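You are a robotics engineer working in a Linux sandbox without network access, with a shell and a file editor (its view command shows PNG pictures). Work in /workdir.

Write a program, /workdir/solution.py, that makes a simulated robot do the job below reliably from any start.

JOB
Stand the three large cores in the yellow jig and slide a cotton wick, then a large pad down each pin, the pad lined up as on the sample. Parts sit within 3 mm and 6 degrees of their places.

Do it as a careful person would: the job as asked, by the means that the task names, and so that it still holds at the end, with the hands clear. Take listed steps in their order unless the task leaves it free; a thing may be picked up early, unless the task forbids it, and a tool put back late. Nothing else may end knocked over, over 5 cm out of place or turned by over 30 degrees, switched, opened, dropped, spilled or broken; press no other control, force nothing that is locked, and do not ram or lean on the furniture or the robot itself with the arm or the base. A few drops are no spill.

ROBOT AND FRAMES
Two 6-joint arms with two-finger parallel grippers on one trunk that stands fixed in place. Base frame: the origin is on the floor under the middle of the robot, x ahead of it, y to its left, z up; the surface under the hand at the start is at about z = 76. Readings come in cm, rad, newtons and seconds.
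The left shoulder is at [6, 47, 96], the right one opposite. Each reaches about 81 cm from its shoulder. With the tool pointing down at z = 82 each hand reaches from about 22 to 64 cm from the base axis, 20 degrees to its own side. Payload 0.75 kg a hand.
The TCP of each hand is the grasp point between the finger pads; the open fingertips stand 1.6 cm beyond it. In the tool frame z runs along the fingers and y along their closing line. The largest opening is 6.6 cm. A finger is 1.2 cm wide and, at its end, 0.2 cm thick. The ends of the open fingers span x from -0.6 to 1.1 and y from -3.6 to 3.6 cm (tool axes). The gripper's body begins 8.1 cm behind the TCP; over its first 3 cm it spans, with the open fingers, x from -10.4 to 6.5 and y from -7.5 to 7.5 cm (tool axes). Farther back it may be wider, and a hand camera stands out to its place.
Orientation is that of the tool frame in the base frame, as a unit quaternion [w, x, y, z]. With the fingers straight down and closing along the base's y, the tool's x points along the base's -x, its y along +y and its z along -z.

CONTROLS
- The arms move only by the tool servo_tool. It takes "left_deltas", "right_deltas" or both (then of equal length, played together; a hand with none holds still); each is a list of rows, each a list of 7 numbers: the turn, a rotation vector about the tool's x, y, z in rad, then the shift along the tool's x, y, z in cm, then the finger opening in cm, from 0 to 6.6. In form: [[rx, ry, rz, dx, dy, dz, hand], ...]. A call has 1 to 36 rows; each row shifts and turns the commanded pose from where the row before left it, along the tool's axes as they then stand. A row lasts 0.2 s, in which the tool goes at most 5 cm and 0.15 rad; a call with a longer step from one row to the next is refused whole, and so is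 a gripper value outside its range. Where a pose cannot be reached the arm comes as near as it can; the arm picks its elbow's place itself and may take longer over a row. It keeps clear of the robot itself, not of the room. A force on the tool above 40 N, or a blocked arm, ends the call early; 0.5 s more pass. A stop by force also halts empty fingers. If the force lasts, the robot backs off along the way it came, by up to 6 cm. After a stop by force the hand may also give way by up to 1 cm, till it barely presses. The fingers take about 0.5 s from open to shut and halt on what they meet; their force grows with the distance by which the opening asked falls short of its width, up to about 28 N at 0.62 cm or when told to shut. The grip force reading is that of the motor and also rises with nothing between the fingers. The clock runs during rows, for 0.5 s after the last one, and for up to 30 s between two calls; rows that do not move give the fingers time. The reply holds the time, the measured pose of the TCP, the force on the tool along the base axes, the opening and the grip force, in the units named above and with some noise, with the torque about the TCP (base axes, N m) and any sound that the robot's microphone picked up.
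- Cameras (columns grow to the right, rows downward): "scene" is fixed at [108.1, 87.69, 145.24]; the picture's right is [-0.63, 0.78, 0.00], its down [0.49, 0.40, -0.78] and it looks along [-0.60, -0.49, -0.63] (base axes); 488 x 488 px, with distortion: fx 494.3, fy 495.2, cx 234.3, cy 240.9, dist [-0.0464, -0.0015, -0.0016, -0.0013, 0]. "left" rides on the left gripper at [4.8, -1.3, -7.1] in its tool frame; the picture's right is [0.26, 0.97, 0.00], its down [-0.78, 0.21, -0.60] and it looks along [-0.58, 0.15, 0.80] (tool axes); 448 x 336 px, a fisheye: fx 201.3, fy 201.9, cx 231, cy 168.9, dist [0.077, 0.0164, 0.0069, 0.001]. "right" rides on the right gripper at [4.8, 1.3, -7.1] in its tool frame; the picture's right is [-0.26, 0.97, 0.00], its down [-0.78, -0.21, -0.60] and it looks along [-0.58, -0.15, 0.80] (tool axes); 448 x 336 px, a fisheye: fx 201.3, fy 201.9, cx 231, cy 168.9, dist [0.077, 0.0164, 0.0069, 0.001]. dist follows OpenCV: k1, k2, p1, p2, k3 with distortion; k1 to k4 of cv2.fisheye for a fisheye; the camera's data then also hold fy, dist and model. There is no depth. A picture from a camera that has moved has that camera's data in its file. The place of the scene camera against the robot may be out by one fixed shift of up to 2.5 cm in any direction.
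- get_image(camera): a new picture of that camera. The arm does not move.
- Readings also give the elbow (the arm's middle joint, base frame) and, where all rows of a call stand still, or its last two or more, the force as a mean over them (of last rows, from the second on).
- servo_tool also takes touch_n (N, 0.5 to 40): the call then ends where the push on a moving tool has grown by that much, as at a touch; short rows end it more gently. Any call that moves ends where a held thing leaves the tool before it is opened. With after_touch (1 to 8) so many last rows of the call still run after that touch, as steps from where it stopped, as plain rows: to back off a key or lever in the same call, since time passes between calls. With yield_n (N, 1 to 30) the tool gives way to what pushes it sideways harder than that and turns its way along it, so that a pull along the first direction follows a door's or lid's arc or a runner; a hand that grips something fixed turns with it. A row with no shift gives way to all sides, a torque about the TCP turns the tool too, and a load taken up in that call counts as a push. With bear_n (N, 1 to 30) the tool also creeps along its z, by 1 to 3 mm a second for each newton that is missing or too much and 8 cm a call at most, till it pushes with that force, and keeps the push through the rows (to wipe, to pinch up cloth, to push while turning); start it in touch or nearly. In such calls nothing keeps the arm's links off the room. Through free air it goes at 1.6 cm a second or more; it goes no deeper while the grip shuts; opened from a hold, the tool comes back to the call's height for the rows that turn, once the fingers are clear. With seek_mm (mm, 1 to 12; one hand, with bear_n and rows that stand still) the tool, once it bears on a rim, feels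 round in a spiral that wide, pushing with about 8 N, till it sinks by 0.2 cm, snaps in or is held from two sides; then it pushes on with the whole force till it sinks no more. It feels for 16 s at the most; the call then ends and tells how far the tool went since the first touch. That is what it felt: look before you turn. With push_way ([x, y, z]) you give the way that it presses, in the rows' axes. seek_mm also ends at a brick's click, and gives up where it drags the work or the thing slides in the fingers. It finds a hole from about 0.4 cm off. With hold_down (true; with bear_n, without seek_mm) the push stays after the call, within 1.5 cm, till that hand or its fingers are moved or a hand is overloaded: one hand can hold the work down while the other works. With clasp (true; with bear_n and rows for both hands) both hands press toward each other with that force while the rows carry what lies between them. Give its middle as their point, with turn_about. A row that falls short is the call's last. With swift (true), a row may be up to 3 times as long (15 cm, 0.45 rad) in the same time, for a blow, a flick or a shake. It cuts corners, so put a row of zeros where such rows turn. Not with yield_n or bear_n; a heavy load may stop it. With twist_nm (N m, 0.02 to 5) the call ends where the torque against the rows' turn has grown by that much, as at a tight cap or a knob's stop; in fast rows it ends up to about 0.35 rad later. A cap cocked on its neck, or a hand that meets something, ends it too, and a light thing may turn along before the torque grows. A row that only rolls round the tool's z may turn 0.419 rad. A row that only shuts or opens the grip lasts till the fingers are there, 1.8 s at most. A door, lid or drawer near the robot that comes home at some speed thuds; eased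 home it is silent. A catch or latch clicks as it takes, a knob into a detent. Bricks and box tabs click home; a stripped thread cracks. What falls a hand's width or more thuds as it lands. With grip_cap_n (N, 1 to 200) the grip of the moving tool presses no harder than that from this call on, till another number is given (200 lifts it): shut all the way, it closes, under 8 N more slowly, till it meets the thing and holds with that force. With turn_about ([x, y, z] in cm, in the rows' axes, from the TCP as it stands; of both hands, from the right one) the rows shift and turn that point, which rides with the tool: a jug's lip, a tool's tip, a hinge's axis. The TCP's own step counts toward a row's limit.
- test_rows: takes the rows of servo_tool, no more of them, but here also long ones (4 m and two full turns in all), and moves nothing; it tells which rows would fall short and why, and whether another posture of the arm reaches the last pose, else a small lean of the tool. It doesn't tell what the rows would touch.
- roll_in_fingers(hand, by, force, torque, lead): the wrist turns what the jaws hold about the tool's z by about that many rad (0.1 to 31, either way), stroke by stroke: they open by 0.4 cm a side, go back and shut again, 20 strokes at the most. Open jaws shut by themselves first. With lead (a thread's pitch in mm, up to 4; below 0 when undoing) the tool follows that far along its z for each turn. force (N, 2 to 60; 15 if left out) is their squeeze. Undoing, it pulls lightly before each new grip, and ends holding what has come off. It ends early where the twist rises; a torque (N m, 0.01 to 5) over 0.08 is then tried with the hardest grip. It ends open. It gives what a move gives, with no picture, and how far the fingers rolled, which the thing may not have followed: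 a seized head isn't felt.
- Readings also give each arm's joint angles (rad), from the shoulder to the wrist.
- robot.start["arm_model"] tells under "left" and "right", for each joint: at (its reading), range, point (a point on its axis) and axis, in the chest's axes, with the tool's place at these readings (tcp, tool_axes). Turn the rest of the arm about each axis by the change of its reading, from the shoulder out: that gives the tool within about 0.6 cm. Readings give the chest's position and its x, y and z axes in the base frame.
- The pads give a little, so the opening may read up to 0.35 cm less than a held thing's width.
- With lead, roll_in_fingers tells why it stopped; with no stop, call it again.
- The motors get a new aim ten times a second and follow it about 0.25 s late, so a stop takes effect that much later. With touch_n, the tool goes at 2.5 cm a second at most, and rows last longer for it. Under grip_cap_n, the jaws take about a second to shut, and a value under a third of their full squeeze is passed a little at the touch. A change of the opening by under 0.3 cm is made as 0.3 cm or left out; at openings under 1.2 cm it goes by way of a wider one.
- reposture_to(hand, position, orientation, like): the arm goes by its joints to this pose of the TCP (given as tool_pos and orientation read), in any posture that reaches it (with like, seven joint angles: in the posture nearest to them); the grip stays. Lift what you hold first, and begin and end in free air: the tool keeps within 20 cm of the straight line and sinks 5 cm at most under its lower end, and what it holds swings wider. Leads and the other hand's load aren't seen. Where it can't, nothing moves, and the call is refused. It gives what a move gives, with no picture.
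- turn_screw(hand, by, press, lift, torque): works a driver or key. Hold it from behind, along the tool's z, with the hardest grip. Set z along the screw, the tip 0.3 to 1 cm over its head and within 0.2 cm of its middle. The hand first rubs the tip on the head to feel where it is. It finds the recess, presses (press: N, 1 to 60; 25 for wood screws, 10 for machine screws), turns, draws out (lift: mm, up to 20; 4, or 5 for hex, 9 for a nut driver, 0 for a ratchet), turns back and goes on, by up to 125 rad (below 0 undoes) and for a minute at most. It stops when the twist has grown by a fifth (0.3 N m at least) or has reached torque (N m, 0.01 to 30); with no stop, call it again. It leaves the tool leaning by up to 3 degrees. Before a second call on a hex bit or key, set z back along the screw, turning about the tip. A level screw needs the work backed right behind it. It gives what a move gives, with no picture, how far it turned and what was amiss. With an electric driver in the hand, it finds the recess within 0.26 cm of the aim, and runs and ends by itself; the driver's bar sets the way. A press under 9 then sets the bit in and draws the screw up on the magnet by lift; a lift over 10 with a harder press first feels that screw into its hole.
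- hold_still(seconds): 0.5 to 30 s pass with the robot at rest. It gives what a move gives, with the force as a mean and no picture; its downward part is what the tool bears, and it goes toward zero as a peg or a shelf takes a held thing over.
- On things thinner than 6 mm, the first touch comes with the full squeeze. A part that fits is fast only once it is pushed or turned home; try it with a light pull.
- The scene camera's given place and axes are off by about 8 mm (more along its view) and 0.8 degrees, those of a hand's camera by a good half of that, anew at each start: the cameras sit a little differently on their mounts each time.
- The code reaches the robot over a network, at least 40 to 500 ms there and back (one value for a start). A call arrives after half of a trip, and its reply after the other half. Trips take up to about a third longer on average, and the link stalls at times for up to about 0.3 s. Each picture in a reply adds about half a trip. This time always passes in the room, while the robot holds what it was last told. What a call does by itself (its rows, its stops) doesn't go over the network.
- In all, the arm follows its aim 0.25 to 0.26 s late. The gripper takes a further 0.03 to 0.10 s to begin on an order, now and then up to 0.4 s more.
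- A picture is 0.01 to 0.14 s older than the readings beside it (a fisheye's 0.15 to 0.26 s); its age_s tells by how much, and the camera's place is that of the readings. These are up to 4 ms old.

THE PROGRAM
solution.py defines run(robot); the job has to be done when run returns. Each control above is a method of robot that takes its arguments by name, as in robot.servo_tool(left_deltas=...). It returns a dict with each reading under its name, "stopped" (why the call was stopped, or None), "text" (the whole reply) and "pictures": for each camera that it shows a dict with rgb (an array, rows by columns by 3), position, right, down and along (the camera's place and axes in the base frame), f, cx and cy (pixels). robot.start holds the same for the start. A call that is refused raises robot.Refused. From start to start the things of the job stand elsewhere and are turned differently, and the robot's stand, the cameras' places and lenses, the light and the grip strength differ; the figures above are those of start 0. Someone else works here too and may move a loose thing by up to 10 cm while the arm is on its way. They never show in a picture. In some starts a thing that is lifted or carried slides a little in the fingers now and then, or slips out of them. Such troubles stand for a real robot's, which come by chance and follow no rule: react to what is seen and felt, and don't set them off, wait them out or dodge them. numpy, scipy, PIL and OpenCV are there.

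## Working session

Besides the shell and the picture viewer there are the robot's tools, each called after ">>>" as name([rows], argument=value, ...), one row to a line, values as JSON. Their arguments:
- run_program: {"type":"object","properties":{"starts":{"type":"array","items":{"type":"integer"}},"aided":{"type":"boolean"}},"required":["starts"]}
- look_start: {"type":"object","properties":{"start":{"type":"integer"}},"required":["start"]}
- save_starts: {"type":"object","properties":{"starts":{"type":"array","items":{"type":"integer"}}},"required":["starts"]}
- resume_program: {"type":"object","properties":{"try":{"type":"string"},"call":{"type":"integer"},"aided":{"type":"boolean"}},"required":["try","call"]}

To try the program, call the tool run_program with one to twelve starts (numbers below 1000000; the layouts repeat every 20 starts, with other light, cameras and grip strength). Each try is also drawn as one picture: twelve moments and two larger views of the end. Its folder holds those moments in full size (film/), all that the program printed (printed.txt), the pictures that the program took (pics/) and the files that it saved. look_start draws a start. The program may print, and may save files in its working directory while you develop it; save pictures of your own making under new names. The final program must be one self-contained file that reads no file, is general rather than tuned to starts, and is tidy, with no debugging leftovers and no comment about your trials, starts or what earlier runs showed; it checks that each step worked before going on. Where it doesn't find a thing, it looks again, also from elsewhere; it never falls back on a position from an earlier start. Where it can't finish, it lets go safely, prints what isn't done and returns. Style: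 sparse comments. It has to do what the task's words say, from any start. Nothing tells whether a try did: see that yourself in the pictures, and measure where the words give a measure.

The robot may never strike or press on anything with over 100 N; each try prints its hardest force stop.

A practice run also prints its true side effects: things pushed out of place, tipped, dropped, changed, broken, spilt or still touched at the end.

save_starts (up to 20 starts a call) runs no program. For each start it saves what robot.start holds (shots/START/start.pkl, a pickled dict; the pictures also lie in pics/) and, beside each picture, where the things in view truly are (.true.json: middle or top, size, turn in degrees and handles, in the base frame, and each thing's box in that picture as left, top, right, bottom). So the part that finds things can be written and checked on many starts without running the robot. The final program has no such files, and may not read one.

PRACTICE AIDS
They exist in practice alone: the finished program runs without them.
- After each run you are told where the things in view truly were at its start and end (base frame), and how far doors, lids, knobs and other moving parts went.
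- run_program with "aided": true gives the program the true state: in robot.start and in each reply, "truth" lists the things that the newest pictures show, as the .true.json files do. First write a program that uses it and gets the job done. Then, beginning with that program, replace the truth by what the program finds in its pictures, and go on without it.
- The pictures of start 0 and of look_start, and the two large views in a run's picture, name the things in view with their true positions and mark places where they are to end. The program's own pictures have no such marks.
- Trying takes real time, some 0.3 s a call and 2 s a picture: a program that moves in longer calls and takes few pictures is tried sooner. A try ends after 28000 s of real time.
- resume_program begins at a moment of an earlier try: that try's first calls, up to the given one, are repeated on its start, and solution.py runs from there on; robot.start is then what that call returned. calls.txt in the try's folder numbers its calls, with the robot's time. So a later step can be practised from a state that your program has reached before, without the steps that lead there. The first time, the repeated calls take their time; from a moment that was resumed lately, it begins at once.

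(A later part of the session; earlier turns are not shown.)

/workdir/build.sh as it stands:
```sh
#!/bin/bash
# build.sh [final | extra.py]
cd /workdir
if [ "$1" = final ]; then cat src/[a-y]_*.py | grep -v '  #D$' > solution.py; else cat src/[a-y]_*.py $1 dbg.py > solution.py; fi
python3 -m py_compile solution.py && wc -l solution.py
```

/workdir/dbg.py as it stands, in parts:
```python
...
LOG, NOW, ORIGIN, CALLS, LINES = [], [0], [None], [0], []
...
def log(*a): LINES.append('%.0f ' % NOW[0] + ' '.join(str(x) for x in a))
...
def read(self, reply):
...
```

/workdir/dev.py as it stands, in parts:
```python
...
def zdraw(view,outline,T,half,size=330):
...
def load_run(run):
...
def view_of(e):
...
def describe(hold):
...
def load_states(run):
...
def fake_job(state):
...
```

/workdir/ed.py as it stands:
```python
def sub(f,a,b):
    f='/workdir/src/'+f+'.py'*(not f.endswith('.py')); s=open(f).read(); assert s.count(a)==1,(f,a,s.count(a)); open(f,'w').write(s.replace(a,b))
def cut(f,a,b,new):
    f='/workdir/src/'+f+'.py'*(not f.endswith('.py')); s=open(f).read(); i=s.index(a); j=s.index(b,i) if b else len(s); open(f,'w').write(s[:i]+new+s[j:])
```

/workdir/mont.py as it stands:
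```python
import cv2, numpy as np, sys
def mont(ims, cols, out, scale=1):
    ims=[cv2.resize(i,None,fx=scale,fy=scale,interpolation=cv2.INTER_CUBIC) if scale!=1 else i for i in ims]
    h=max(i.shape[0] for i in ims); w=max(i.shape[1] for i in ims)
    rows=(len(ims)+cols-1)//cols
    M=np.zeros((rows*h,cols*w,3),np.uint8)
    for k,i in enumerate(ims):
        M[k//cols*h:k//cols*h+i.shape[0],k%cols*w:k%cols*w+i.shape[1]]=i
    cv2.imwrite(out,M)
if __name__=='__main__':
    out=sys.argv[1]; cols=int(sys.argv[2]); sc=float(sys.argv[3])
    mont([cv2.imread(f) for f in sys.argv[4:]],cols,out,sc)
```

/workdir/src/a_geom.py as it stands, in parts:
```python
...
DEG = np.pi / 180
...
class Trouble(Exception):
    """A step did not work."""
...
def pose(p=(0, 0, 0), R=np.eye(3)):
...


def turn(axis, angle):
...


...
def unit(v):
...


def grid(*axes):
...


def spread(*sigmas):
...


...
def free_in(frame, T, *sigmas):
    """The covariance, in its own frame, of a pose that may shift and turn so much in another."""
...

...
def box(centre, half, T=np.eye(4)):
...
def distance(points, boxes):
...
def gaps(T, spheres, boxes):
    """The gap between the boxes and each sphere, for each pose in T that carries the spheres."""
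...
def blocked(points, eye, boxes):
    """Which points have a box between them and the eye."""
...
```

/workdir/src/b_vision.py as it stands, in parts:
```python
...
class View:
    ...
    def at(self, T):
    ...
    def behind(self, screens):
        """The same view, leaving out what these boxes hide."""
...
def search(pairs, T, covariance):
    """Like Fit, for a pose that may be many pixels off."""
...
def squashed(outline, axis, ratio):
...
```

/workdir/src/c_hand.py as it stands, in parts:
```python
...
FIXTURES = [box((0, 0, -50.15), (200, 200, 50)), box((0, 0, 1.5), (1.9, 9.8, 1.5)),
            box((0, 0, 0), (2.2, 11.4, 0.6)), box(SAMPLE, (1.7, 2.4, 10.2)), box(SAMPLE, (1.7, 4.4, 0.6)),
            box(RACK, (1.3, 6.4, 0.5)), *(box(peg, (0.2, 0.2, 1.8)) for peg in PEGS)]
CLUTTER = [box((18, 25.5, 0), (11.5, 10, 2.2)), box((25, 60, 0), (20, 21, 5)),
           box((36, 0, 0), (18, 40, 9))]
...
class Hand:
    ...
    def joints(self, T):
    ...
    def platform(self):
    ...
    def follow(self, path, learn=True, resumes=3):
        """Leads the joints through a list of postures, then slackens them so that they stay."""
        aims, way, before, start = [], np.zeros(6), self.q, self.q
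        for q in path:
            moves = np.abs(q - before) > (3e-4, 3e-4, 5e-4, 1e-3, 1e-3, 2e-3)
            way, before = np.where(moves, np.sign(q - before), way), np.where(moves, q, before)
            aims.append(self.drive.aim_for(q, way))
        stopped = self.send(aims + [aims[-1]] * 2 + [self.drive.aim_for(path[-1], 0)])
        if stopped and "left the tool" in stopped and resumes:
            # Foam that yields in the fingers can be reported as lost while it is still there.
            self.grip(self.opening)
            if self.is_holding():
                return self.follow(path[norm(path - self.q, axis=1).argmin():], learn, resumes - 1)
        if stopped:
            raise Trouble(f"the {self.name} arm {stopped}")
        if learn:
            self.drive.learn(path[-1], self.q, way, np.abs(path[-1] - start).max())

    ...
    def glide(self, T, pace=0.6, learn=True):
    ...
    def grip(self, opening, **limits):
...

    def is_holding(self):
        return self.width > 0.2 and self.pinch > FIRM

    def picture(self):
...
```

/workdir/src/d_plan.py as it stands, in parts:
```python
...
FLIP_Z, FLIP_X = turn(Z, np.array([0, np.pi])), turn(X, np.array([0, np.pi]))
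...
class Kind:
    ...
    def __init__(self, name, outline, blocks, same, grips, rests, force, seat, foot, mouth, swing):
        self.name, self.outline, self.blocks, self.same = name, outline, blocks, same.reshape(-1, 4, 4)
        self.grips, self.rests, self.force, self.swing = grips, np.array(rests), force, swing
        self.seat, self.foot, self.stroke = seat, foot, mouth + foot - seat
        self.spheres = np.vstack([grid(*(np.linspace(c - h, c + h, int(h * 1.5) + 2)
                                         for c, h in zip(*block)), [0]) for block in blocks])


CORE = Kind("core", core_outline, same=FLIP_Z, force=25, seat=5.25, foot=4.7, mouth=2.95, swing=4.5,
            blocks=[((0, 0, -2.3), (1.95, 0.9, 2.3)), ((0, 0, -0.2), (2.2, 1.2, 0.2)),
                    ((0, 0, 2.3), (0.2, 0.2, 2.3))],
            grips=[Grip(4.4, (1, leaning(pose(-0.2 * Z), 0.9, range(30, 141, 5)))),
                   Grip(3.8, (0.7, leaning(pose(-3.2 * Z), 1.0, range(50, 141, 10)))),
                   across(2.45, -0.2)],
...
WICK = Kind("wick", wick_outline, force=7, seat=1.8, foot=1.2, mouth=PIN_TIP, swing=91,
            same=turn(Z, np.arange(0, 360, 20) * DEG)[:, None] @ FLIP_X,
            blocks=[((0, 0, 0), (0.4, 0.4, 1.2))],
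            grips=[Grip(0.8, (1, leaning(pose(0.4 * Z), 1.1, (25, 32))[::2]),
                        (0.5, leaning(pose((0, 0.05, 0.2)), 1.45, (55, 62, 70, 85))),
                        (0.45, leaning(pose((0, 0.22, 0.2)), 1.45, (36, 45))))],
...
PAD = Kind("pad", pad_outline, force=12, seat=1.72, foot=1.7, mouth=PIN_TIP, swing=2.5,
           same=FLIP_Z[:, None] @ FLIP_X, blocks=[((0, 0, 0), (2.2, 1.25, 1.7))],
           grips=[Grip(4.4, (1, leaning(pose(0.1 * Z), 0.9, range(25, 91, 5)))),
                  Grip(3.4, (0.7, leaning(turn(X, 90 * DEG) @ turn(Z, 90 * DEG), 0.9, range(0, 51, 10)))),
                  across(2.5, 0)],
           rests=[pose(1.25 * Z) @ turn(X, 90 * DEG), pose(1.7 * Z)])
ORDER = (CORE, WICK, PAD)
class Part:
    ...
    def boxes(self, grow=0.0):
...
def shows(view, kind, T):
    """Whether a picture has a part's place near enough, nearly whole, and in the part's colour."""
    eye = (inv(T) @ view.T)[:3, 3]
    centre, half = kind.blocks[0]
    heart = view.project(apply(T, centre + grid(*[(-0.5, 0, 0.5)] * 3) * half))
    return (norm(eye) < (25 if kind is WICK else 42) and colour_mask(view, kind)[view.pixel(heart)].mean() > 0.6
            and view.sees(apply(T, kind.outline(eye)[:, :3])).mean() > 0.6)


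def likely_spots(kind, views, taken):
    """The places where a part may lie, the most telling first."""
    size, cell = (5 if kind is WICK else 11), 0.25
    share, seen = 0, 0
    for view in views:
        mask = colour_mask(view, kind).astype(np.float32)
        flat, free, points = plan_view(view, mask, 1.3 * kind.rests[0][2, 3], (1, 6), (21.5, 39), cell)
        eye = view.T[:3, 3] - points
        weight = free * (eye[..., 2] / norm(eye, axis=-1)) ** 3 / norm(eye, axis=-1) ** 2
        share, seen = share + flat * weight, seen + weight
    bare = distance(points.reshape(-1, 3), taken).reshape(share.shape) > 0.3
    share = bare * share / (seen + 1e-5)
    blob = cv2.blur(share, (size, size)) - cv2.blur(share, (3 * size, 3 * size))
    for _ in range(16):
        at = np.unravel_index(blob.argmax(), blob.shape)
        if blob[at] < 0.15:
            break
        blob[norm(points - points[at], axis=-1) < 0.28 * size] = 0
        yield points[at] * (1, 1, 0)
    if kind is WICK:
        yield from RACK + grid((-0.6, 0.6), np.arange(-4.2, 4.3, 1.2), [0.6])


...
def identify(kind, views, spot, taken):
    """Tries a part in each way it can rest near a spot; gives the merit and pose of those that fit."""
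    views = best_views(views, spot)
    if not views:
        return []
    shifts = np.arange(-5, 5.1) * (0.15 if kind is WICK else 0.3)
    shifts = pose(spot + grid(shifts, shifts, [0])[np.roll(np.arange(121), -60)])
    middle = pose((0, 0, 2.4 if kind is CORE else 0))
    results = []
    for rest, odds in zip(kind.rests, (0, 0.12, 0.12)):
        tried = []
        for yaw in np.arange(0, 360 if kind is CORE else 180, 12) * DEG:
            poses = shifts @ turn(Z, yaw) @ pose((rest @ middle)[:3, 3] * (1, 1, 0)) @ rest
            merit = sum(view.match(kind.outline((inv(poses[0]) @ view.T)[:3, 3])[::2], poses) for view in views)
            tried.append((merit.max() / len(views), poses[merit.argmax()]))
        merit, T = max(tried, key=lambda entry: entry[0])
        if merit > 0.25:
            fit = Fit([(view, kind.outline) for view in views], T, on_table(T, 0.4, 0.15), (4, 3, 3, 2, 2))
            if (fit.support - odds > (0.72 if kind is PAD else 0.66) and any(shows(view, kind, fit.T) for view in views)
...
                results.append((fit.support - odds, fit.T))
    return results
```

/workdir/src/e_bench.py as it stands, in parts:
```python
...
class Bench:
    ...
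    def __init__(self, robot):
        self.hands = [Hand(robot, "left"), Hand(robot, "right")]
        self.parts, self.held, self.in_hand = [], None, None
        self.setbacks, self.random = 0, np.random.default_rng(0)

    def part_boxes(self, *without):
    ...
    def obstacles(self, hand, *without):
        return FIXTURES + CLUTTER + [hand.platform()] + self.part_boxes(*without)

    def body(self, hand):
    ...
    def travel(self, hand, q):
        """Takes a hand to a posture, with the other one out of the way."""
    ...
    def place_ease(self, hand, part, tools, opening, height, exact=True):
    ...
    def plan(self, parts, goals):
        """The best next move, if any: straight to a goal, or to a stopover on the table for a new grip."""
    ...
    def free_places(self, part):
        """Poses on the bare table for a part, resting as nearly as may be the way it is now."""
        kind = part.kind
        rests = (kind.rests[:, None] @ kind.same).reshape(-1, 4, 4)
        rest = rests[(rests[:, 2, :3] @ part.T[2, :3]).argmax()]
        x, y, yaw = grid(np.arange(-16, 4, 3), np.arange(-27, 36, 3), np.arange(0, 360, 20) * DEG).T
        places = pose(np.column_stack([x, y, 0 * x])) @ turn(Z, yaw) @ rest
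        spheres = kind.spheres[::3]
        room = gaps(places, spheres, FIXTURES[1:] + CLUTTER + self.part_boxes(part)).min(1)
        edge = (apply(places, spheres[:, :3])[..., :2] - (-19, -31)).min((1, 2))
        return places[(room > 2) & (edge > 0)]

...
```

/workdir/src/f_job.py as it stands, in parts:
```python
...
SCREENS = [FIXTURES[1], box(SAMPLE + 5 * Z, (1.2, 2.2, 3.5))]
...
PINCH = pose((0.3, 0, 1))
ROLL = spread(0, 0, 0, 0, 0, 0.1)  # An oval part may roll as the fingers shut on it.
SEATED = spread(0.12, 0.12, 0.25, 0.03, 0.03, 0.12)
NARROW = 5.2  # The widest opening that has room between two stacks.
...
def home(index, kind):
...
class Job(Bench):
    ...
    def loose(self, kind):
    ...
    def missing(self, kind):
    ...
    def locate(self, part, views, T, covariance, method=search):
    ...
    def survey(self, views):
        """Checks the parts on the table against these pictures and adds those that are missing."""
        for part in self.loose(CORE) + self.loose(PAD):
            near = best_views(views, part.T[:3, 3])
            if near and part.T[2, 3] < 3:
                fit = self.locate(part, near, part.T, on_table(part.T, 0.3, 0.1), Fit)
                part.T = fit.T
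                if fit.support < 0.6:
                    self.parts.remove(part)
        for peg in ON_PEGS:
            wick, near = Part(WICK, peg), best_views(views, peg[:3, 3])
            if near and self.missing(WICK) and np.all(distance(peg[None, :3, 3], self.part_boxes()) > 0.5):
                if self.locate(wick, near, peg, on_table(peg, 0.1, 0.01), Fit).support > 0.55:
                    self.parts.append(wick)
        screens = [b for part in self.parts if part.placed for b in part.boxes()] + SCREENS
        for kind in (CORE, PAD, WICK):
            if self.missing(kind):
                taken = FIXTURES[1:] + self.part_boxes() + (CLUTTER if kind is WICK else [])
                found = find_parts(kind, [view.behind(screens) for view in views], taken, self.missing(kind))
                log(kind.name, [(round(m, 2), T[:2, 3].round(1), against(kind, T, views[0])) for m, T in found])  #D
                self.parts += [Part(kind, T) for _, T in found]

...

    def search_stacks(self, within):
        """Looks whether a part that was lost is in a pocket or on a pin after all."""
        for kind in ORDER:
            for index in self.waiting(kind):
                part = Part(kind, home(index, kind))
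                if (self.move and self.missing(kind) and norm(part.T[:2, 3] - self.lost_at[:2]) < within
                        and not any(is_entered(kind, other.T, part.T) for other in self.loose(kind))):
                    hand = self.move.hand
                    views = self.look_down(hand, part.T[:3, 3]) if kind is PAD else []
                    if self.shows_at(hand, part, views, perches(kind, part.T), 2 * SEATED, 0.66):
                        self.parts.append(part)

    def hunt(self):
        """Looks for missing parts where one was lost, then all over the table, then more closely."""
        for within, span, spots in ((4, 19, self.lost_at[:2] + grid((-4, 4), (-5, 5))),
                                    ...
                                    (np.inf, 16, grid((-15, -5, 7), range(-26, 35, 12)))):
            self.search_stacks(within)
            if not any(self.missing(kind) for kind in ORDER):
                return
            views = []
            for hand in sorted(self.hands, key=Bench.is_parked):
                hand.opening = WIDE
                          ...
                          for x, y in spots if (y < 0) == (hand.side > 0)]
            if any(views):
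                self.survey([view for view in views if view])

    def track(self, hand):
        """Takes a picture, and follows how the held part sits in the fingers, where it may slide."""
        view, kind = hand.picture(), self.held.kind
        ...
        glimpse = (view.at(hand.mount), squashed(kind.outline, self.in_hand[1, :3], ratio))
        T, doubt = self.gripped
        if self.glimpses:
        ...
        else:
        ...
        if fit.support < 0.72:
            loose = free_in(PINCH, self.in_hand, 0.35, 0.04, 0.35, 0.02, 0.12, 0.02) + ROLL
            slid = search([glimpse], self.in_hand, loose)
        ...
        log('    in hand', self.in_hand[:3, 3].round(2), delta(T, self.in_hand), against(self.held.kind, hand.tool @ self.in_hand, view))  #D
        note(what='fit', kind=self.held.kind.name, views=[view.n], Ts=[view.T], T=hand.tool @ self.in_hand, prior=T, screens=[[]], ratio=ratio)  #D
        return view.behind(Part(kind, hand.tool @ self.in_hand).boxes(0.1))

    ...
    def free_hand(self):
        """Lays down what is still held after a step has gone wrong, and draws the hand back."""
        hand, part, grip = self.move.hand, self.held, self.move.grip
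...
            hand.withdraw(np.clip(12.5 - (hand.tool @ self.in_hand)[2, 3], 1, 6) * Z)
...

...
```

View /workdir/o.png

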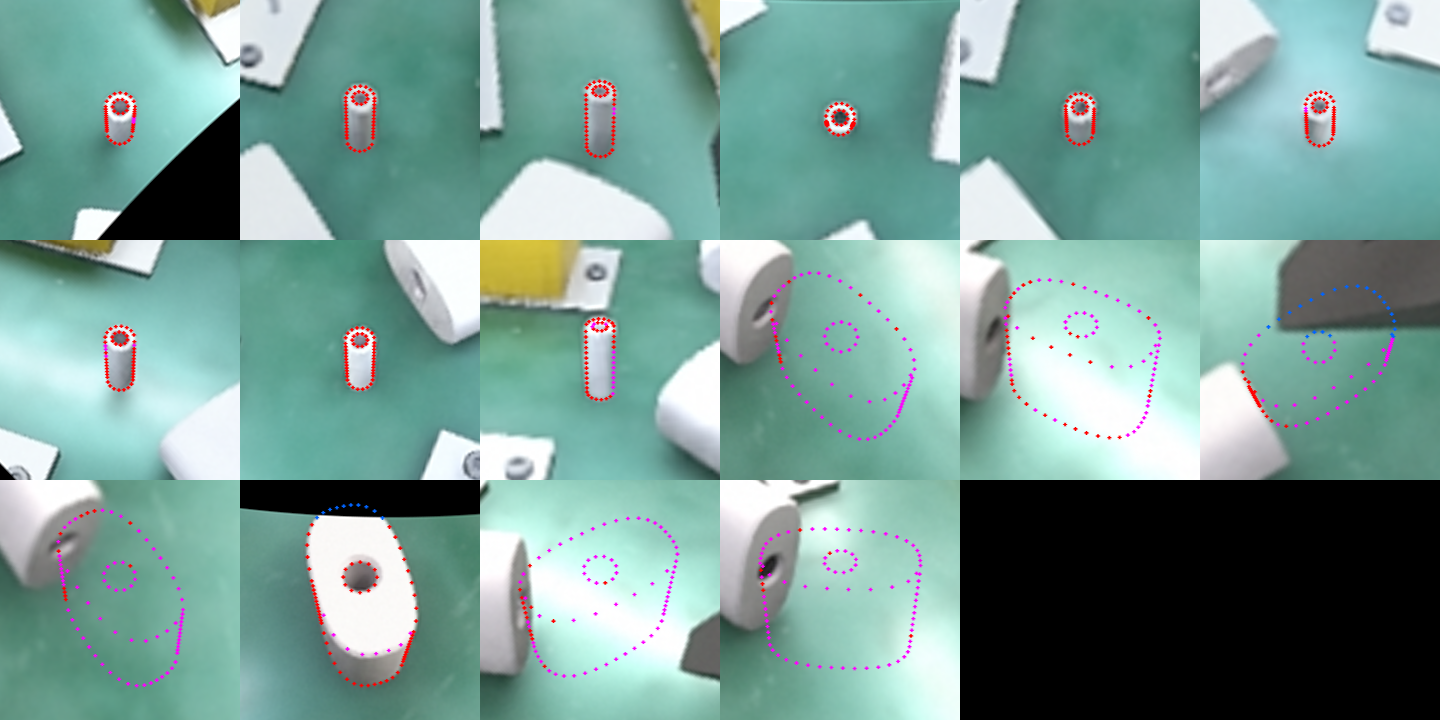

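```bash
cd /workdir; export OMP_NUM_THREADS=1; cat > t6.py <<'E'
exec(open('dev.py').read())
run='019_start15'; A=load_run(run); S=load_states(run); O=S[min(S)]['origin']; last=None
for e in A:
    if e['k']=='read' and any(a<e['reply']['time_s']<b for a,b in((880,1100),(1320,1335))):
        r=e['reply']; h=e['hand']; P=np.array(r[h+'_tool_pos'])-O
        s=[(np.round(np.array(t['centre'])-O,1).tolist(),t.get('tilt'),t['yaw']) for t in r.get('truth') or [] if 'large pad' in t['name'] and t['centre'][0]-O[0]<-8]
        if s and s!=last: print(r['time_s'],h,np.round(P,1),r[h+'_gripper_width'],r[h+'_finger_force'],r[h+'_force'],(r['stopped'] or '')[:20],s); last=s
E
python3 t6.py; sed -i 's/^probe(.019_start9.*//; s/^probe(.019_start15.*/probe("019_start15",PAD,eval(sys.argv[1]),[(893,917),(918,960)])/' t10.py
```

```text
883.2 left [-15.9 -10.9   1.8] 3.39 2.8 [3.5, -5.7, 0.0] stopped in row 3 (le [([-15.7, -11.8, 1.4], 90, 22.0)]
885.9 left [-15.8 -11.    5.6] 3.39 2.7 [-0.1, -1.0, -0.5]  [([-15.7, -11.9, 5.2], 89, 22.0)]
888.5 left [-12.7 -12.4   7.8] 3.39 2.7 [-2.7, 4.0, -2.3]  [([-12.5, -13.3, 7.5], 89, 22.0)]
890.0 left [-12.7 -12.4   7.8] 5.71 0.1 [0.7, -0.9, -1.7]  [([-14.7, -14.2, 2.1], 90, 22.0)]
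1078.1 right [ -5.3 -30.4   7.4] 6.58 0.1 [6.1, 2.9, -1.4]  [([-12.6, -17.4, 1.7], 180, -31.0)]
1320.2 left [-13.4 -14.4   2.6] 5.84 0.0 [-3.2, 3.4, -1.0]  [([-13.0, -15.0, 1.7], 180, 180.0)]
1325.1 left [-13.2 -14.5   2.8] 3.29 0.4 [-1.5, 2.5, -1.9] stopped in row 3 (le [([-13.0, -14.9, 1.7], 180, 167.0)]
1328.0 left [-13.2 -14.7   7. ] 3.33 0.0 [2.8, -2.5, -1.2]  [([-12.6, -15.4, 1.7], 180, 156.0)]
```

```bash
cd /workdir; export OMP_NUM_THREADS=1; cat > e1.py <<'E'
exec(open('ed.py').read())
# flip check
sub('f_job','''            part.T = fit.T
            if back and not self.setbacks:
''','''            part.T = fit.T
            if back and part.kind is CORE:
                self.check_label(part, views[0], doubt, fit.support)
            if back and not self.setbacks:
''')
sub('f_job','''    def search_stacks(self''','''    def check_label(self, core, view, doubt, support):
        """Makes sure of which side a core shows: its label tells best how it is turned."""
        if unit((inv(core.T) @ view.T)[:3, 3])[1] < -0.5:
            fit = self.locate(core, [view], core.T @ FLIP_Z[1], doubt)
            if fit.support > support - 0.08:
                core.T = fit.T
                raise Trouble("a core lies the other way up")

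    def search_stacks(self''')
# pad on its narrow side
sub('d_plan','''           rests=[pose(1.25 * Z) @ turn(X, 90 * DEG), pose(1.7 * Z)])''','''           rests=[pose(1.25 * Z) @ turn(X, 90 * DEG), pose(1.7 * Z), pose(2.17 * Z) @ turn(Y, 90 * DEG)])''')
sub('d_plan','zip(kind.rests, (0, 0.12, 0.12))','zip(kind.rests, (0, 0.08, 0.08))')
cut('e_bench','''        rests = (kind.rests[:, None]''','''        spheres = kind.spheres[::3]''','''        rests = (kind.rests[:2, None] @ kind.same).reshape(-1, 4, 4)
        rests = rests[np.unique(rests[:, 2, :3].round(2) + 0, axis=0, return_index=True)[1]]
        likeness = rests[:, 2, :3] @ part.T[2, :3]
        rests = rests[[likeness.argmax()] if likeness.max() > 0.7 else slice(None)]
        x, y, yaw = grid(np.arange(-16, 4, 3), np.arange(-27, 36, 3), np.arange(0, 360, 20) * DEG).T
        places = ((pose(np.column_stack([x, y, 0 * x])) @ turn(Z, yaw))[:, None] @ rests).reshape(-1, 4, 4)
''')
sub('e_bench','resting as nearly as may be the way it is now."""','resting the way it does now if that is steady."""')
# range of the search, duplicates
sub('d_plan','''        weight = free * (eye[..., 2] / norm(eye, axis=-1)) ** 3 / norm(eye, axis=-1) ** 2
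''','''        far = norm(eye, axis=-1)
        weight = free * (far < kind.in_sight) * eye[..., 2] ** 3 / far**5
''')
sub('d_plan','''    return (norm(eye) < (25 if kind is WICK else 42) and colour''','''    return (norm(eye) < kind.in_sight and colour''')
sub('d_plan','''        self.seat, self.foot, self.stroke = seat, foot, mouth + foot - seat
''','''        self.seat, self.foot, self.stroke = seat, foot, mouth + foot - seat
        self.in_sight = 18 + 11 * blocks[0][1][0] + 3
''')
sub('d_plan','''        self.in_sight = 18 + 11 * blocks[0][1][0] + 3
''','''        self.in_sight = 21 + 11 * blocks[0][1][0]  # How far off it can still be made out.
''')
sub('d_plan','''            if (fit.support - odds > (0.72 if kind is PAD else 0.66) and any(shows(view, kind, fit.T) for view in views)
                    and gaps(fit.T, kind.spheres, taken).min() > -0.6 * kind.rests[0][2, 3]):
                results.append((fit.support - odds, fit.T))
''','''            apart = (gaps(fit.T, kind.spheres, taken).min() > -0.6 * kind.rests[0][2, 3]
                     and distance(fit.T[None, :3, 3], taken).min() > 0)
            clear = fit.support - odds > (0.66 if kind is CORE else 0.72)
            if apart and clear and any(shows(view, kind, fit.T) for view in views):
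                results.append((fit.support - odds, fit.T))
''')
sub('c_hand','(0.2, 0.2, 1.8)) for peg','(0.2, 0.2, 1.6)) for peg')
# hands keep high while something lies unseen
sub('e_bench','''        self.setbacks, self.random = 0, np.random.default_rng(0)
''','''        self.setbacks, self.random, self.searching = 0, np.random.default_rng(0), False
''')
sub('e_bench','''        return FIXTURES + CLUTTER + [hand.platform()] + self.part_boxes(*without)
''','''        unseen = [box((0, 0, -47), (200, 200, 50))] if self.searching else []
        return FIXTURES + CLUTTER + unseen + [hand.platform()] + self.part_boxes(*without)
''')
sub('f_job','''            self.search_stacks(within)
            if not any(self.missing(kind) for kind in ORDER):
                return
''','''            self.search_stacks(within)
            self.searching = any(self.missing(kind) for kind in ORDER)
            if not self.searching:
                return
''')
sub('f_job','''            if any(views):
                self.survey([view for view in views if view])
''','''            self.searching = False
            if any(views):
                self.survey([view for view in views if view])
''')
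sub('f_job','''        hand, part, grip = self.move.hand, self.held, self.move.grip
        if part is not None and hand.is_holding():''','''        hand, part, grip = self.move.hand, self.held, self.move.grip
        if part is not None and self.still_holds(hand):''')
# pads are looked for in the fingers
cut('f_job','    def track(self, hand):','''        T, doubt = self.gripped''','''    def glimpse(self, hand, view):
        """A picture in the tool's frame, and the held part's outline as the fingers squeeze it."""
        kind = self.held.kind
        ratio = min(hand.width / self.move.grip.width, 1) if kind is PAD else 1
        return view.at(hand.mount), squashed(kind.outline, self.in_hand[1, :3], ratio)

    def still_holds(self, hand):
        """Goes by the grip; as foam may leave no trace in its force, a pad is looked for as well."""
        if hand.is_holding() or self.held.kind is not PAD:
            return hand.is_holding()
        fit = search([self.glimpse(hand, hand.picture())], self.in_hand, free_in(PINCH, self.in_hand, *SLIDE) + ROLL)
        log('  still holds', hand.pinch, 'sup %.2f' % fit.support)  #D
        return fit.support > 0.6

    def track(self, hand):
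        """Takes a picture, and follows how the held part sits in the fingers, where it may slide."""
        if not self.still_holds(hand):
            raise Trouble(f"the {self.held.kind.name} has left the fingers")
        view = hand.picture()
        glimpse = self.glimpse(hand, view)
''')
sub('f_job','free_in(PINCH, self.in_hand, 0.35, 0.04, 0.35, 0.02, 0.12, 0.02) + ROLL','free_in(PINCH, self.in_hand, *SLIDE) + ROLL')
sub('f_job','''SEATED = spread''','''SLIDE = (0.35, 0.04, 0.35, 0.02, 0.12, 0.02)
SEATED = spread''')
sub('f_job','screens=[[]], ratio=ratio)  #D','screens=[[]], ratio=hand.width / self.move.grip.width)  #D')
sub('f_job','return view.behind(Part(kind, hand.tool @ self.in_hand).boxes(0.1))','return view.behind(Part(self.held.kind, hand.tool @ self.in_hand).boxes(0.1))')
sub('c_hand','''            self.grip(self.opening)
            if self.is_holding():
''','''            self.grip(self.opening)
            if self.width > 0.2:
''')
E
python3 e1.py; sed -i 's/^    def is_holding(self):/    def is_holding(self):/' src/c_hand.py; python3 t10.py "(-14.7,-14.2,2.17)" 2>&1 | tail; cat > t6.py <<'E'
exec(open('dev.py').read())
run='019_start15'; A=load_run(run); S=load_states(run); O=S[min(S)]['origin']; L=[e for e in A if e['k']=='pic']
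job=fake_job(S[max(k for k in S if len([p for p in S[k]['parts'] if p[0]=='pad'])==2)])
vs=[view_of(e) for e in L if 893<e['t']<918]; job.survey(vs); print([(p.kind.name,p.T[:3,3].round(1).tolist(),p.T[2,:3].round(1).tolist()) for p in job.loose(PAD)])
t=time.time(); m=job.plan(job.loose(PAD)[-1:],[home(0,PAD)]); print(m.hand.name,m.grip.width,describe(m.hold),m.stopover,time.time()-t)
run='019_start9'; A=load_run(run); S=load_states(run); O=S[min(S)]['origin']; L=[e for e in A if e['k']=='pic']
job=fake_job(S[max(k for k in S if any(p[0]=='wick' and not p[2] and p[1][0,3]>-8.5 and p[1][1,3]>-10 for p in S[k]['parts']))]); job.parts=[p for p in job.parts if p.kind is not WICK or p.placed]
vs=[view_of(e) for e in L if 857<e['t']<874]; job.survey(vs); print([(p.kind.name,p.T[:3,3].round(1).tolist(),p.T[2,:3].round(1).tolist()) for p in job.loose(WICK)])
E
python3 t6.py
```

```text
019_start15 pad 4 views; nearest spot #0 at 0.2 [(132, 14), (130, 16), (129, 20)]
   at truth: sup 0.21 [np.False_, np.True_, np.True_] [(132, 14), (130, 16), (129, 20)] identify []
019_start15 pad 8 views; nearest spot #0 at 0.2 [(134, 22), (136, 25), (133, 28)]
   at truth: sup 0.20 [np.False_, np.False_, np.False_] [(134, 22), (136, 25), (133, 28)] identify []
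[('pad', [7.2, -15.9, 1.2], [-0.0, 1.0, 0.0])]
right 3.4 90t [[  0.94    0.     -0.342   2.   ]
 [ -0.342   0.     -0.94  -18.   ]
 [  0.      1.      0.      1.25 ]
 [  0.      0.      0.      1.   ]] 3.374701976776123
[]
```

```bash
cd /workdir; export OMP_NUM_THREADS=1; cat > t6.py <<'E'
exec(open('dev.py').read())
run='019_start15'; A=load_run(run); L=[e for e in A if e['k']=='pic']
vs=[view_of(L[n]) for n in (132,130,129)]; T=pose((-14.7,-14.2,2.15))@turn(Z,22*DEG)
ims=[]
for R in (turn(Y,90*DEG),turn(Z,90*DEG)@turn(Y,90*DEG)):
    f=search([(v,pad_outline) for v in vs],T@R,spread(.2,.2,.2,.05,.05,.4)); print(f.support,f.T.round(2))
    ims+=[zdraw(v,pad_outline,f.T,3.8,300) for v in vs]
mont(ims,3,'o.png')
run='019_start9'; A=load_run(run); S=load_states(run); O=S[min(S)]['origin']; L=[e for e in A if e['k']=='pic']
job=fake_job(S[max(k for k in S if any(p[0]=='wick' and not p[2] and p[1][0,3]>-8.5 and p[1][1,3]>-10 for p in S[k]['parts']))]); job.parts=[p for p in job.parts if p.kind is not WICK or p.placed]
vs=[view_of(e).behind(SCREENS) for e in L if 857<e['t']<874]; taken=FIXTURES[1:]+job.part_boxes()+CLUTTER
print([s[:2].tolist() for s in likely_spots(WICK,vs,taken)][:16]); print(identify(WICK,vs,np.array([-6.3,-11.7,0]),taken))
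E
python3 t6.py
```

```text
0.2879581151832461 [[ -0.09  -0.37   0.93 -14.73]
 [  0.21   0.9    0.38 -14.53]
 [ -0.97   0.23  -0.01   1.77]
 [  0.     0.     0.     1.  ]]
0.9243243243243243 [[ -0.28  -0.88  -0.38 -14.63]
 [ -0.11  -0.36   0.93 -14.17]
 [ -0.95   0.3   -0.     2.23]
 [  0.     0.     0.     1.  ]]
[[-2.0, -25.5], [3.25, 4.25], [3.75, -17.75], [9.75, -1.5], [9.5, 0.0], [4.0, -15.25], [3.5, -12.0], [3.25, -3.25], [3.25, -5.5], [12.5, -15.75], [4.0, -13.75], [3.25, -1.5], [8.5, -12.75], [10.75, -10.5], [3.5, -21.25], [9.25, -14.5]]
[(np.float64(0.8866666666666667), array([[  0.98 ,  -0.201,   0.005,  -6.321],
       [  0.201,   0.98 ,  -0.006, -11.67 ],
       [ -0.004,   0.007,   1.   ,   1.2  ],
       [  0.   ,   0.   ,   0.   ,   1.   ]]))]
```

View /workdir/o.png

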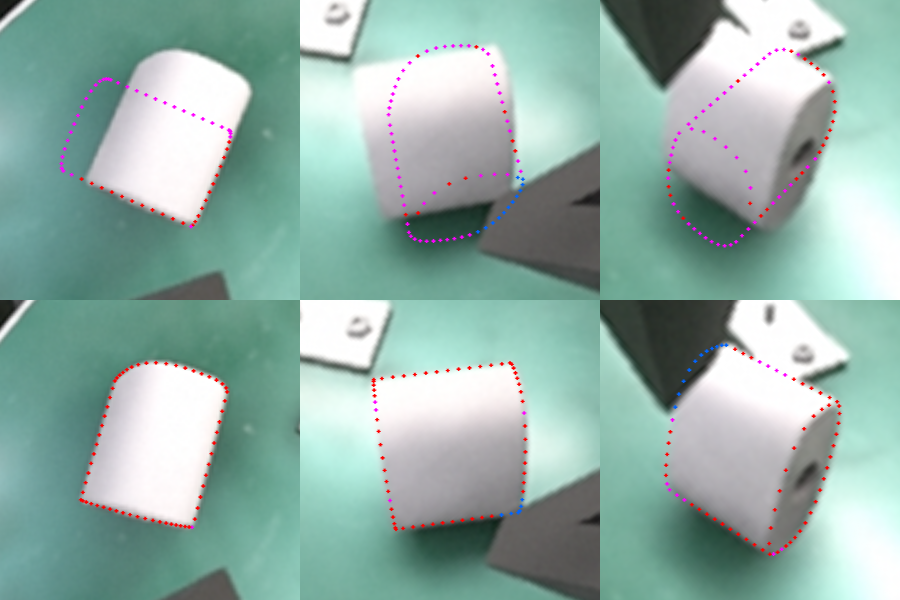

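```bash
cd /workdir; export OMP_NUM_THREADS=1; cat > e1.py <<'E'
exec(open('ed.py').read())
sub('d_plan','''pose(1.7 * Z), pose(2.17 * Z) @ turn(Y, 90 * DEG)])''','''pose(1.7 * Z),
                  *(pose(2.2 * Z) @ turn(Y, 90 * DEG) @ turn(Z, roll * DEG) for roll in (-16, 16))])''')
sub('d_plan','''    for rest, odds in zip(kind.rests, (0, 0.08, 0.08)):
        tried = []
''','''    for number, rest in enumerate(kind.rests):
        tried, odds = [], 0.08 if number else 0
''')
sub('d_plan','''        weight = free * (far < kind.in_sight) * eye[..., 2] ** 3 / far**5
''','''        free &= far < kind.in_sight
        free[free] = ~blocked(points[free], view.T[:3, 3], taken)
        weight = free * eye[..., 2] ** 3 / far**5
''')
sub('d_plan','''    for _ in range(16):
        at''','''    for _ in range(30 if kind is WICK else 16):
        at''')
E
python3 e1.py; cat > t6.py <<'E'
exec(open('dev.py').read())
run='019_start15'; A=load_run(run); S=load_states(run); O=S[min(S)]['origin']; L=[e for e in A if e['k']=='pic']
job=fake_job(S[max(k for k in S if len([p for p in S[k]['parts'] if p[0]=='pad'])==2)])
vs=[view_of(e) for e in L if 893<e['t']<918]; job.survey(vs); print([(p.kind.name,p.T[:3,3].round(1).tolist(),p.T[2,:3].round(1).tolist()) for p in job.loose(PAD)])
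t=time.time(); m=job.plan(job.loose(PAD)[-1:],[home(0,PAD)]); print(m.hand.name,m.grip.width,describe(m.hold),m.stopover.round(1),time.time()-t)
run='019_start9'; A=load_run(run); S=load_states(run); O=S[min(S)]['origin']; L=[e for e in A if e['k']=='pic']
job=fake_job(S[max(k for k in S if any(p[0]=='wick' and not p[2] and p[1][0,3]>-8.5 and p[1][1,3]>-10 for p in S[k]['parts']))]); job.parts=[p for p in job.parts if p.kind is not WICK or p.placed]
vs=[view_of(e).behind(SCREENS) for e in L if 857<e['t']<874]; taken=FIXTURES[1:]+job.part_boxes()+CLUTTER
print([s[:2].tolist() for s in likely_spots(WICK,vs,taken)][:30])
t=time.time(); job.survey(vs); print([(p.kind.name,p.T[:3,3].round(1).tolist(),p.T[2,:3].round(1).tolist()) for p in job.loose(WICK)],time.time()-t)
E
python3 t6.py;  (python3 t7.py 017_start0 017_start1 017_start2 017_start4 017_start5 017_start6 019_start9 > o1.txt 2>&1 &  python3 t7.py 018_start7 018_start9 018_start11 018_start13 018_start17 016_start10 019_start15 > o2.txt 2>&1; wait); cat o1.txt o2.txt | awk '$3!="TRUE"'; cat o1.txt o2.txt | awk '{c[$1]++} END{for(k in c) printf "%s %d, ", k, c[k]}'
```

```text
[('pad', [7.2, -15.9, 1.2], [-0.0, 1.0, 0.0]), ('pad', [-14.6, -14.2, 2.2], [-1.0, 0.3, -0.0])]
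right 3.4 90t [[  0.2  -0.    1.  -16. ]
 [  1.    0.   -0.2 -12. ]
 [  0.    1.    0.    1.2]
 [  0.    0.    0.    1. ]] 8.3979332447052
[[-2.0, -25.5], [3.5, -3.5], [9.75, -1.5], [3.5, -5.5], [3.75, -13.25], [3.25, -8.25], [9.5, 0.0], [12.5, -15.75], [3.25, 4.25], [3.5, -11.75], [4.0, -17.5], [4.0, -15.75], [8.5, -12.75], [10.75, -10.5], [3.5, -21.25], [3.75, -19.5], [-6.25, -11.5], [9.25, -14.5], [12.0, -13.0], [11.25, -1.5], [-20.5, -3.5], [9.25, -11.5], [-20.5, -1.0], [-20.5, -14.5], [-20.5, -16.0], [-20.5, -7.0], [11.25, -15.0], [-18.0, -3.75], [-20.5, -8.5], [-17.25, -1.0]]
[('wick', [-6.3, -11.7, 1.2], [-0.0, 0.0, 1.0])] 5.981361627578735
start15 6, start0 6, start17 5, start1 5, start2 6, start4 6, start5 6, start6 6, start10 6, start7 6, start11 6, start9 12, start13 5, 
```

```bash
cd /workdir; export OMP_NUM_THREADS=1; cat > exp8.py <<'E'

DROPS = {'core': 0, 'wick': 1, 'pad': 0}
def fit(self, hand, part, index):
    if DROPS[part.kind.name] and not self.setbacks:
        DROPS[part.kind.name] -= 1
        r = np.random.default_rng(int(NOW[0] * 10))
        for _ in range(300):
            T = pose((r.uniform(-16, -5), r.uniform(-14, 12), 2.2)) @ turn(Z, r.uniform(0, 6.3)) @ turn(X, 55 * DEG) @ turn(Z, r.uniform(0, 6.3))
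            if (T @ inv(self.in_hand))[2, 2] > -0.5: T = T @ FLIP_X[1]
            tool = T @ inv(self.in_hand)
            if self.place_ease(hand, part, tool[None], 2.1, 1)[0] > 0.4 and distance(T[None, :3, 3], FIXTURES[1:] + self.part_boxes()).min() > 2.5:
                self.travel(hand, hand.joints(tool)); break
        opening = hand.opening; hand.grip(self.move.grip.opening); hand.glide(pose(3 * Z) @ hand.tool); hand.grip(opening)
        log('DROPPED', part.kind.name)
    _fit(self, hand, part, index)
_fit, Job.fit = Job.fit, fit
MAX_TROUBLES = 10
E
./build.sh exp8.py
```

```text
1756 solution.py
```

>>> run_program(starts=[11,12,14,19], aided=true)

```text
start 11: the program ran to its end; ended at 888 s after 417 calls; force stops 0; side effects: none; picture: runs/020_start11/film.png
truly, at the start (base frame, cm): large core middle [46.3, 34.0, 77.3], turned 87.0 degrees; cotton wick middle [38.0, 2.1, 77.8], turned -90.0 degrees; large pad middle [42.6, -11.3, 77.2], turned -177.0 degrees; large core middle [38.7, 25.2, 77.3], turned 62.0 degrees; cotton wick middle [38.0, -1.5, 77.8], turned -90.0 degrees; large pad middle [43.3, -17.7, 77.2], turned 106.0 degrees; large core middle [34.6, 15.5, 77.3], turned 83.0 degrees; cotton wick middle [38.0, -5.1, 77.8], turned -90.0 degrees; large pad middle [32.3, -2.0, 77.2], turned -69.0 degrees; batch card middle [61.0, 7.0, 76.1], turned -86.0 degrees; bench scale tare button middle [57.4, 21.5, 77.9], slid to -0.0 (shut 0.0, open 0.2)
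truly, at the end (base frame, cm): large core middle [48.5, -3.6, 81.2], turned 90.0 degrees; large pad middle [48.5, -3.6, 83.0], turned -87.0 degrees; large core middle [48.5, 3.0, 81.2], turned 90.0 degrees; cotton wick middle [48.5, 9.5, 83.1], turned 21.0 degrees; large pad middle [48.5, 3.0, 83.0], turned 89.0 degrees; large core middle [48.5, 9.5, 81.2], turned 90.0 degrees; large pad middle [48.5, 9.6, 83.0], turned 87.0 degrees; vaporiser core middle [62.5, 50.9, 77.2], turned 78.0 degrees; vaporiser core middle [60.8, 46.3, 77.2], turned -86.0 degrees; bench scale tare button middle [57.4, 21.5, 77.9], slid to -0.0 (shut 0.0, open 0.2); vaporiser core middle [60.6, 55.3, 77.2], turned 82.0 degrees; vaporiser core middle [61.3, 60.1, 77.2], turned 97.0 degrees
truly, parts that move: bench scale tare button slides from 0 (shut) to 2 (open) mm: -0 at the start, -0 to -0 on the way, -0 at the end
Setback: a core is not where it was.
Setback: the wick has left the fingers.
Setback: a pad does not sit right yet.
Done: each of the three cores stands in the jig with its wick and its pad.

start 12: the program ran to its end; ended at 1093 s after 498 calls; force stops 0; side effects: none; picture: runs/020_start12/film.png
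truly, at the start (base frame, cm): large core middle [35.3, 27.1, 77.3], turned 97.0 degrees; cotton wick middle [33.0, -2.9, 77.8], turned -90.0 degrees; large pad middle [27.7, -19.4, 77.2], turned 15.0 degrees; large core middle [33.6, 20.1, 77.3], turned 91.0 degrees; cotton wick middle [33.0, -6.5, 77.8], turned -90.0 degrees; large pad middle [38.4, -24.2, 77.2], turned -157.0 degrees; large core middle [33.4, 4.4, 77.3], turned 95.0 degrees; cotton wick middle [33.0, -10.1, 77.8], turned -90.0 degrees; large pad middle [50.5, -22.2, 77.2], turned 51.0 degrees; bench scale tare button middle [52.4, 16.5, 77.9], slid to -0.0 (shut 0.0, open 0.2); batch card middle [56.0, 2.0, 76.1], turned -86.0 degrees; bench scale middle [61.0, 22.0, 76.9], turned -90.0 degrees; sponge middle [68.0, -24.0, 77.6]; rubber stamp middle [68.0, 2.0, 79.9], turned -90.0 degrees; ink pad middle [68.5, -10.0, 76.8], turned -90.0 degrees
truly, at the end (base frame, cm): large core middle [43.5, 4.6, 81.2], turned 90.0 degrees; cotton wick middle [43.5, -1.9, 83.1], turned -72.0 degrees; large pad middle [43.6, 4.6, 83.0], turned -91.0 degrees; large core middle [43.5, -2.0, 81.2], turned 90.0 degrees; large pad middle [43.5, -8.6, 83.0], turned -87.0 degrees; large core middle [43.5, -8.6, 81.2], turned 90.0 degrees; cotton wick middle [43.5, -8.6, 83.1], turned 4.0 degrees; large pad middle [43.5, -2.0, 83.0], turned -88.0 degrees; vaporiser core middle [57.5, 45.9, 77.2], turned 78.0 degrees; vaporiser core middle [55.8, 41.3, 77.2], turned -86.0 degrees; vaporiser core middle [56.3, 55.1, 77.2], turned 97.0 degrees; vaporiser core middle [55.6, 50.3, 77.2], turned 82.0 degrees; core tray middle [63.5, 48.5, 78.1], turned -90.0 degrees; finished core middle [66.7, 48.2, 77.3], turned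 81.0 degrees; finished core middle [65.9, 54.1, 77.3], turned 104.0 degrees; bench scale tare button middle [52.4, 16.5, 77.9], slid to -0.0 (shut 0.0, open 0.2)
truly, parts that move: bench scale tare button slides from 0 (shut) to 2 (open) mm: -0 at the start, -0 to -0 on the way, -0 at the end
Setback: the wick has left the fingers.
Setback: a pad does not sit right yet.
Setback: a pad is not where it was put.
Setback: a pad has shifted on its pin.
Done: each of the three cores stands in the jig with its wick and its pad.

start 14: the program ran to its end; ended at 1372 s after 476 calls; force stops 1, the hardest at 40 N; side effects: none; picture: runs/020_start14/film.png
truly, at the start (base frame, cm): large core middle [45.8, 32.7, 77.3], turned 108.0 degrees; cotton wick middle [38.0, 2.1, 77.8], turned -90.0 degrees; large pad middle [38.7, -19.5, 77.2], turned 25.0 degrees; large core middle [34.9, 22.8, 77.3], turned 98.0 degrees; cotton wick middle [38.0, -1.5, 77.8], turned -90.0 degrees; large pad middle [32.9, -12.5, 77.2], turned 147.0 degrees; large core middle [37.6, 10.4, 77.3], turned 108.0 degrees; cotton wick middle [38.0, -5.1, 77.8], turned -90.0 degrees; large pad middle [47.2, -16.7, 77.2], turned -131.0 degrees; bench scale tare button middle [57.4, 21.5, 77.9], slid to -0.0 (shut 0.0, open 0.2); batch card middle [61.0, 7.0, 76.1], turned -86.0 degrees; bench scale middle [66.0, 27.0, 76.9], turned -90.0 degrees; rubber stamp middle [73.0, 7.0, 79.9], turned -90.0 degrees; ink pad middle [73.5, -5.0, 76.8], turned -90.0 degrees; vaporiser core middle [60.8, 46.3, 77.2], turned -86.0 degrees
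truly, at the end (base frame, cm): large core middle [48.5, 9.6, 81.2], turned 90.0 degrees; cotton wick middle [48.5, 9.6, 83.1], turned 170.0 degrees; large pad middle [48.5, 2.9, 83.0], turned 88.0 degrees; large core middle [48.5, -3.6, 81.2], turned 90.0 degrees; large pad middle [32.7, -8.9, 77.2], turned -167.0 degrees; large core middle [48.5, 2.9, 81.2], turned 90.0 degrees; large pad middle [48.5, -3.6, 83.0], turned 91.0 degrees; vaporiser core middle [62.5, 50.9, 77.2], turned 78.0 degrees; vaporiser core middle [60.8, 46.3, 77.2], turned -86.0 degrees; vaporiser core middle [60.6, 55.3, 77.2], turned 82.0 degrees; vaporiser core middle [61.3, 60.1, 77.2], turned 97.0 degrees; bench scale tare button middle [57.4, 21.5, 77.9], slid to -0.0 (shut 0.0, open 0.2)
truly, parts that move: bench scale tare button slides from 0 (shut) to 2 (open) mm: -0 at the start, -0 to -0 on the way, -0 at the end
Setback: the wick has left the fingers.
Setback: a wick is not where it was.
Setback: the pad cannot be fitted as it is held.
Setback: the right arm cannot go straight to its aim.
Setback: the right arm cannot go straight to its aim.
Setback: the right arm cannot go straight to its aim.
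Setback: the right arm cannot go straight to its aim.
Setback: the right arm cannot go straight to its aim.
Setback: the pad cannot be fitted as it is held.
Setback: there is no free way for the left arm.
Setback: there is no free way for the left arm.
Setback: there is no free way for the left arm.
Setback: there is no free way for the left arm.
Setback: there is no free way for the left arm.
Setback: there is no free way for the left arm.
Setback: there is no free way for the left arm.
Setback: there is no free way for the left arm.
The job is not finished.
Pocket 3 from the right lacks its pad.

start 19: the program ran to its end; ended at 828 s after 376 calls; force stops 0; side effects: none; picture: runs/020_start19/film.png
truly, at the start (base frame, cm): large core middle [50.2, 34.6, 77.3], turned 107.0 degrees; cotton wick middle [43.0, 2.1, 77.8], turned -90.0 degrees; large pad middle [46.8, 3.4, 77.2], turned -93.0 degrees; large core middle [40.2, 24.0, 77.3], turned 107.0 degrees; cotton wick middle [43.0, -1.5, 77.8], turned -90.0 degrees; large pad middle [47.2, -17.7, 77.2], turned 179.0 degrees; large core middle [43.8, 14.3, 77.3], turned 74.0 degrees; cotton wick middle [43.0, -5.1, 77.8], turned -90.0 degrees; large pad middle [37.7, -18.1, 77.2], turned 107.0 degrees; bench scale tare button middle [62.4, 21.5, 77.9], slid to -0.0 (shut 0.0, open 0.2)
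truly, at the end (base frame, cm): large core middle [53.5, 3.0, 81.2], turned 90.0 degrees; cotton wick middle [53.5, 2.9, 83.1], turned -107.0 degrees; large pad middle [53.5, 9.5, 83.0], turned 90.0 degrees; large core middle [53.5, 9.6, 81.2], turned 90.0 degrees; cotton wick middle [53.5, 9.5, 83.1], turned -23.0 degrees; large pad middle [53.5, -3.6, 83.0], turned -91.0 degrees; large core middle [53.5, -3.6, 81.2], turned 90.0 degrees; cotton wick middle [53.5, -3.6, 83.1], turned -68.0 degrees; large pad middle [53.4, 2.9, 83.0], turned -89.0 degrees; vaporiser core middle [67.5, 50.9, 77.2], turned 78.0 degrees; vaporiser core middle [65.7, 46.3, 77.2], turned -86.0 degrees; bench scale tare button middle [62.4, 21.5, 77.9], slid to -0.0 (shut 0.0, open 0.2)
truly, parts that move: bench scale tare button slides from 0 (shut) to 2 (open) mm: -0 at the start, -0 to -0 on the way, -0 at the end
Setback: the wick has left the fingers.
Done: each of the three cores stands in the jig with its wick and its pad.
```

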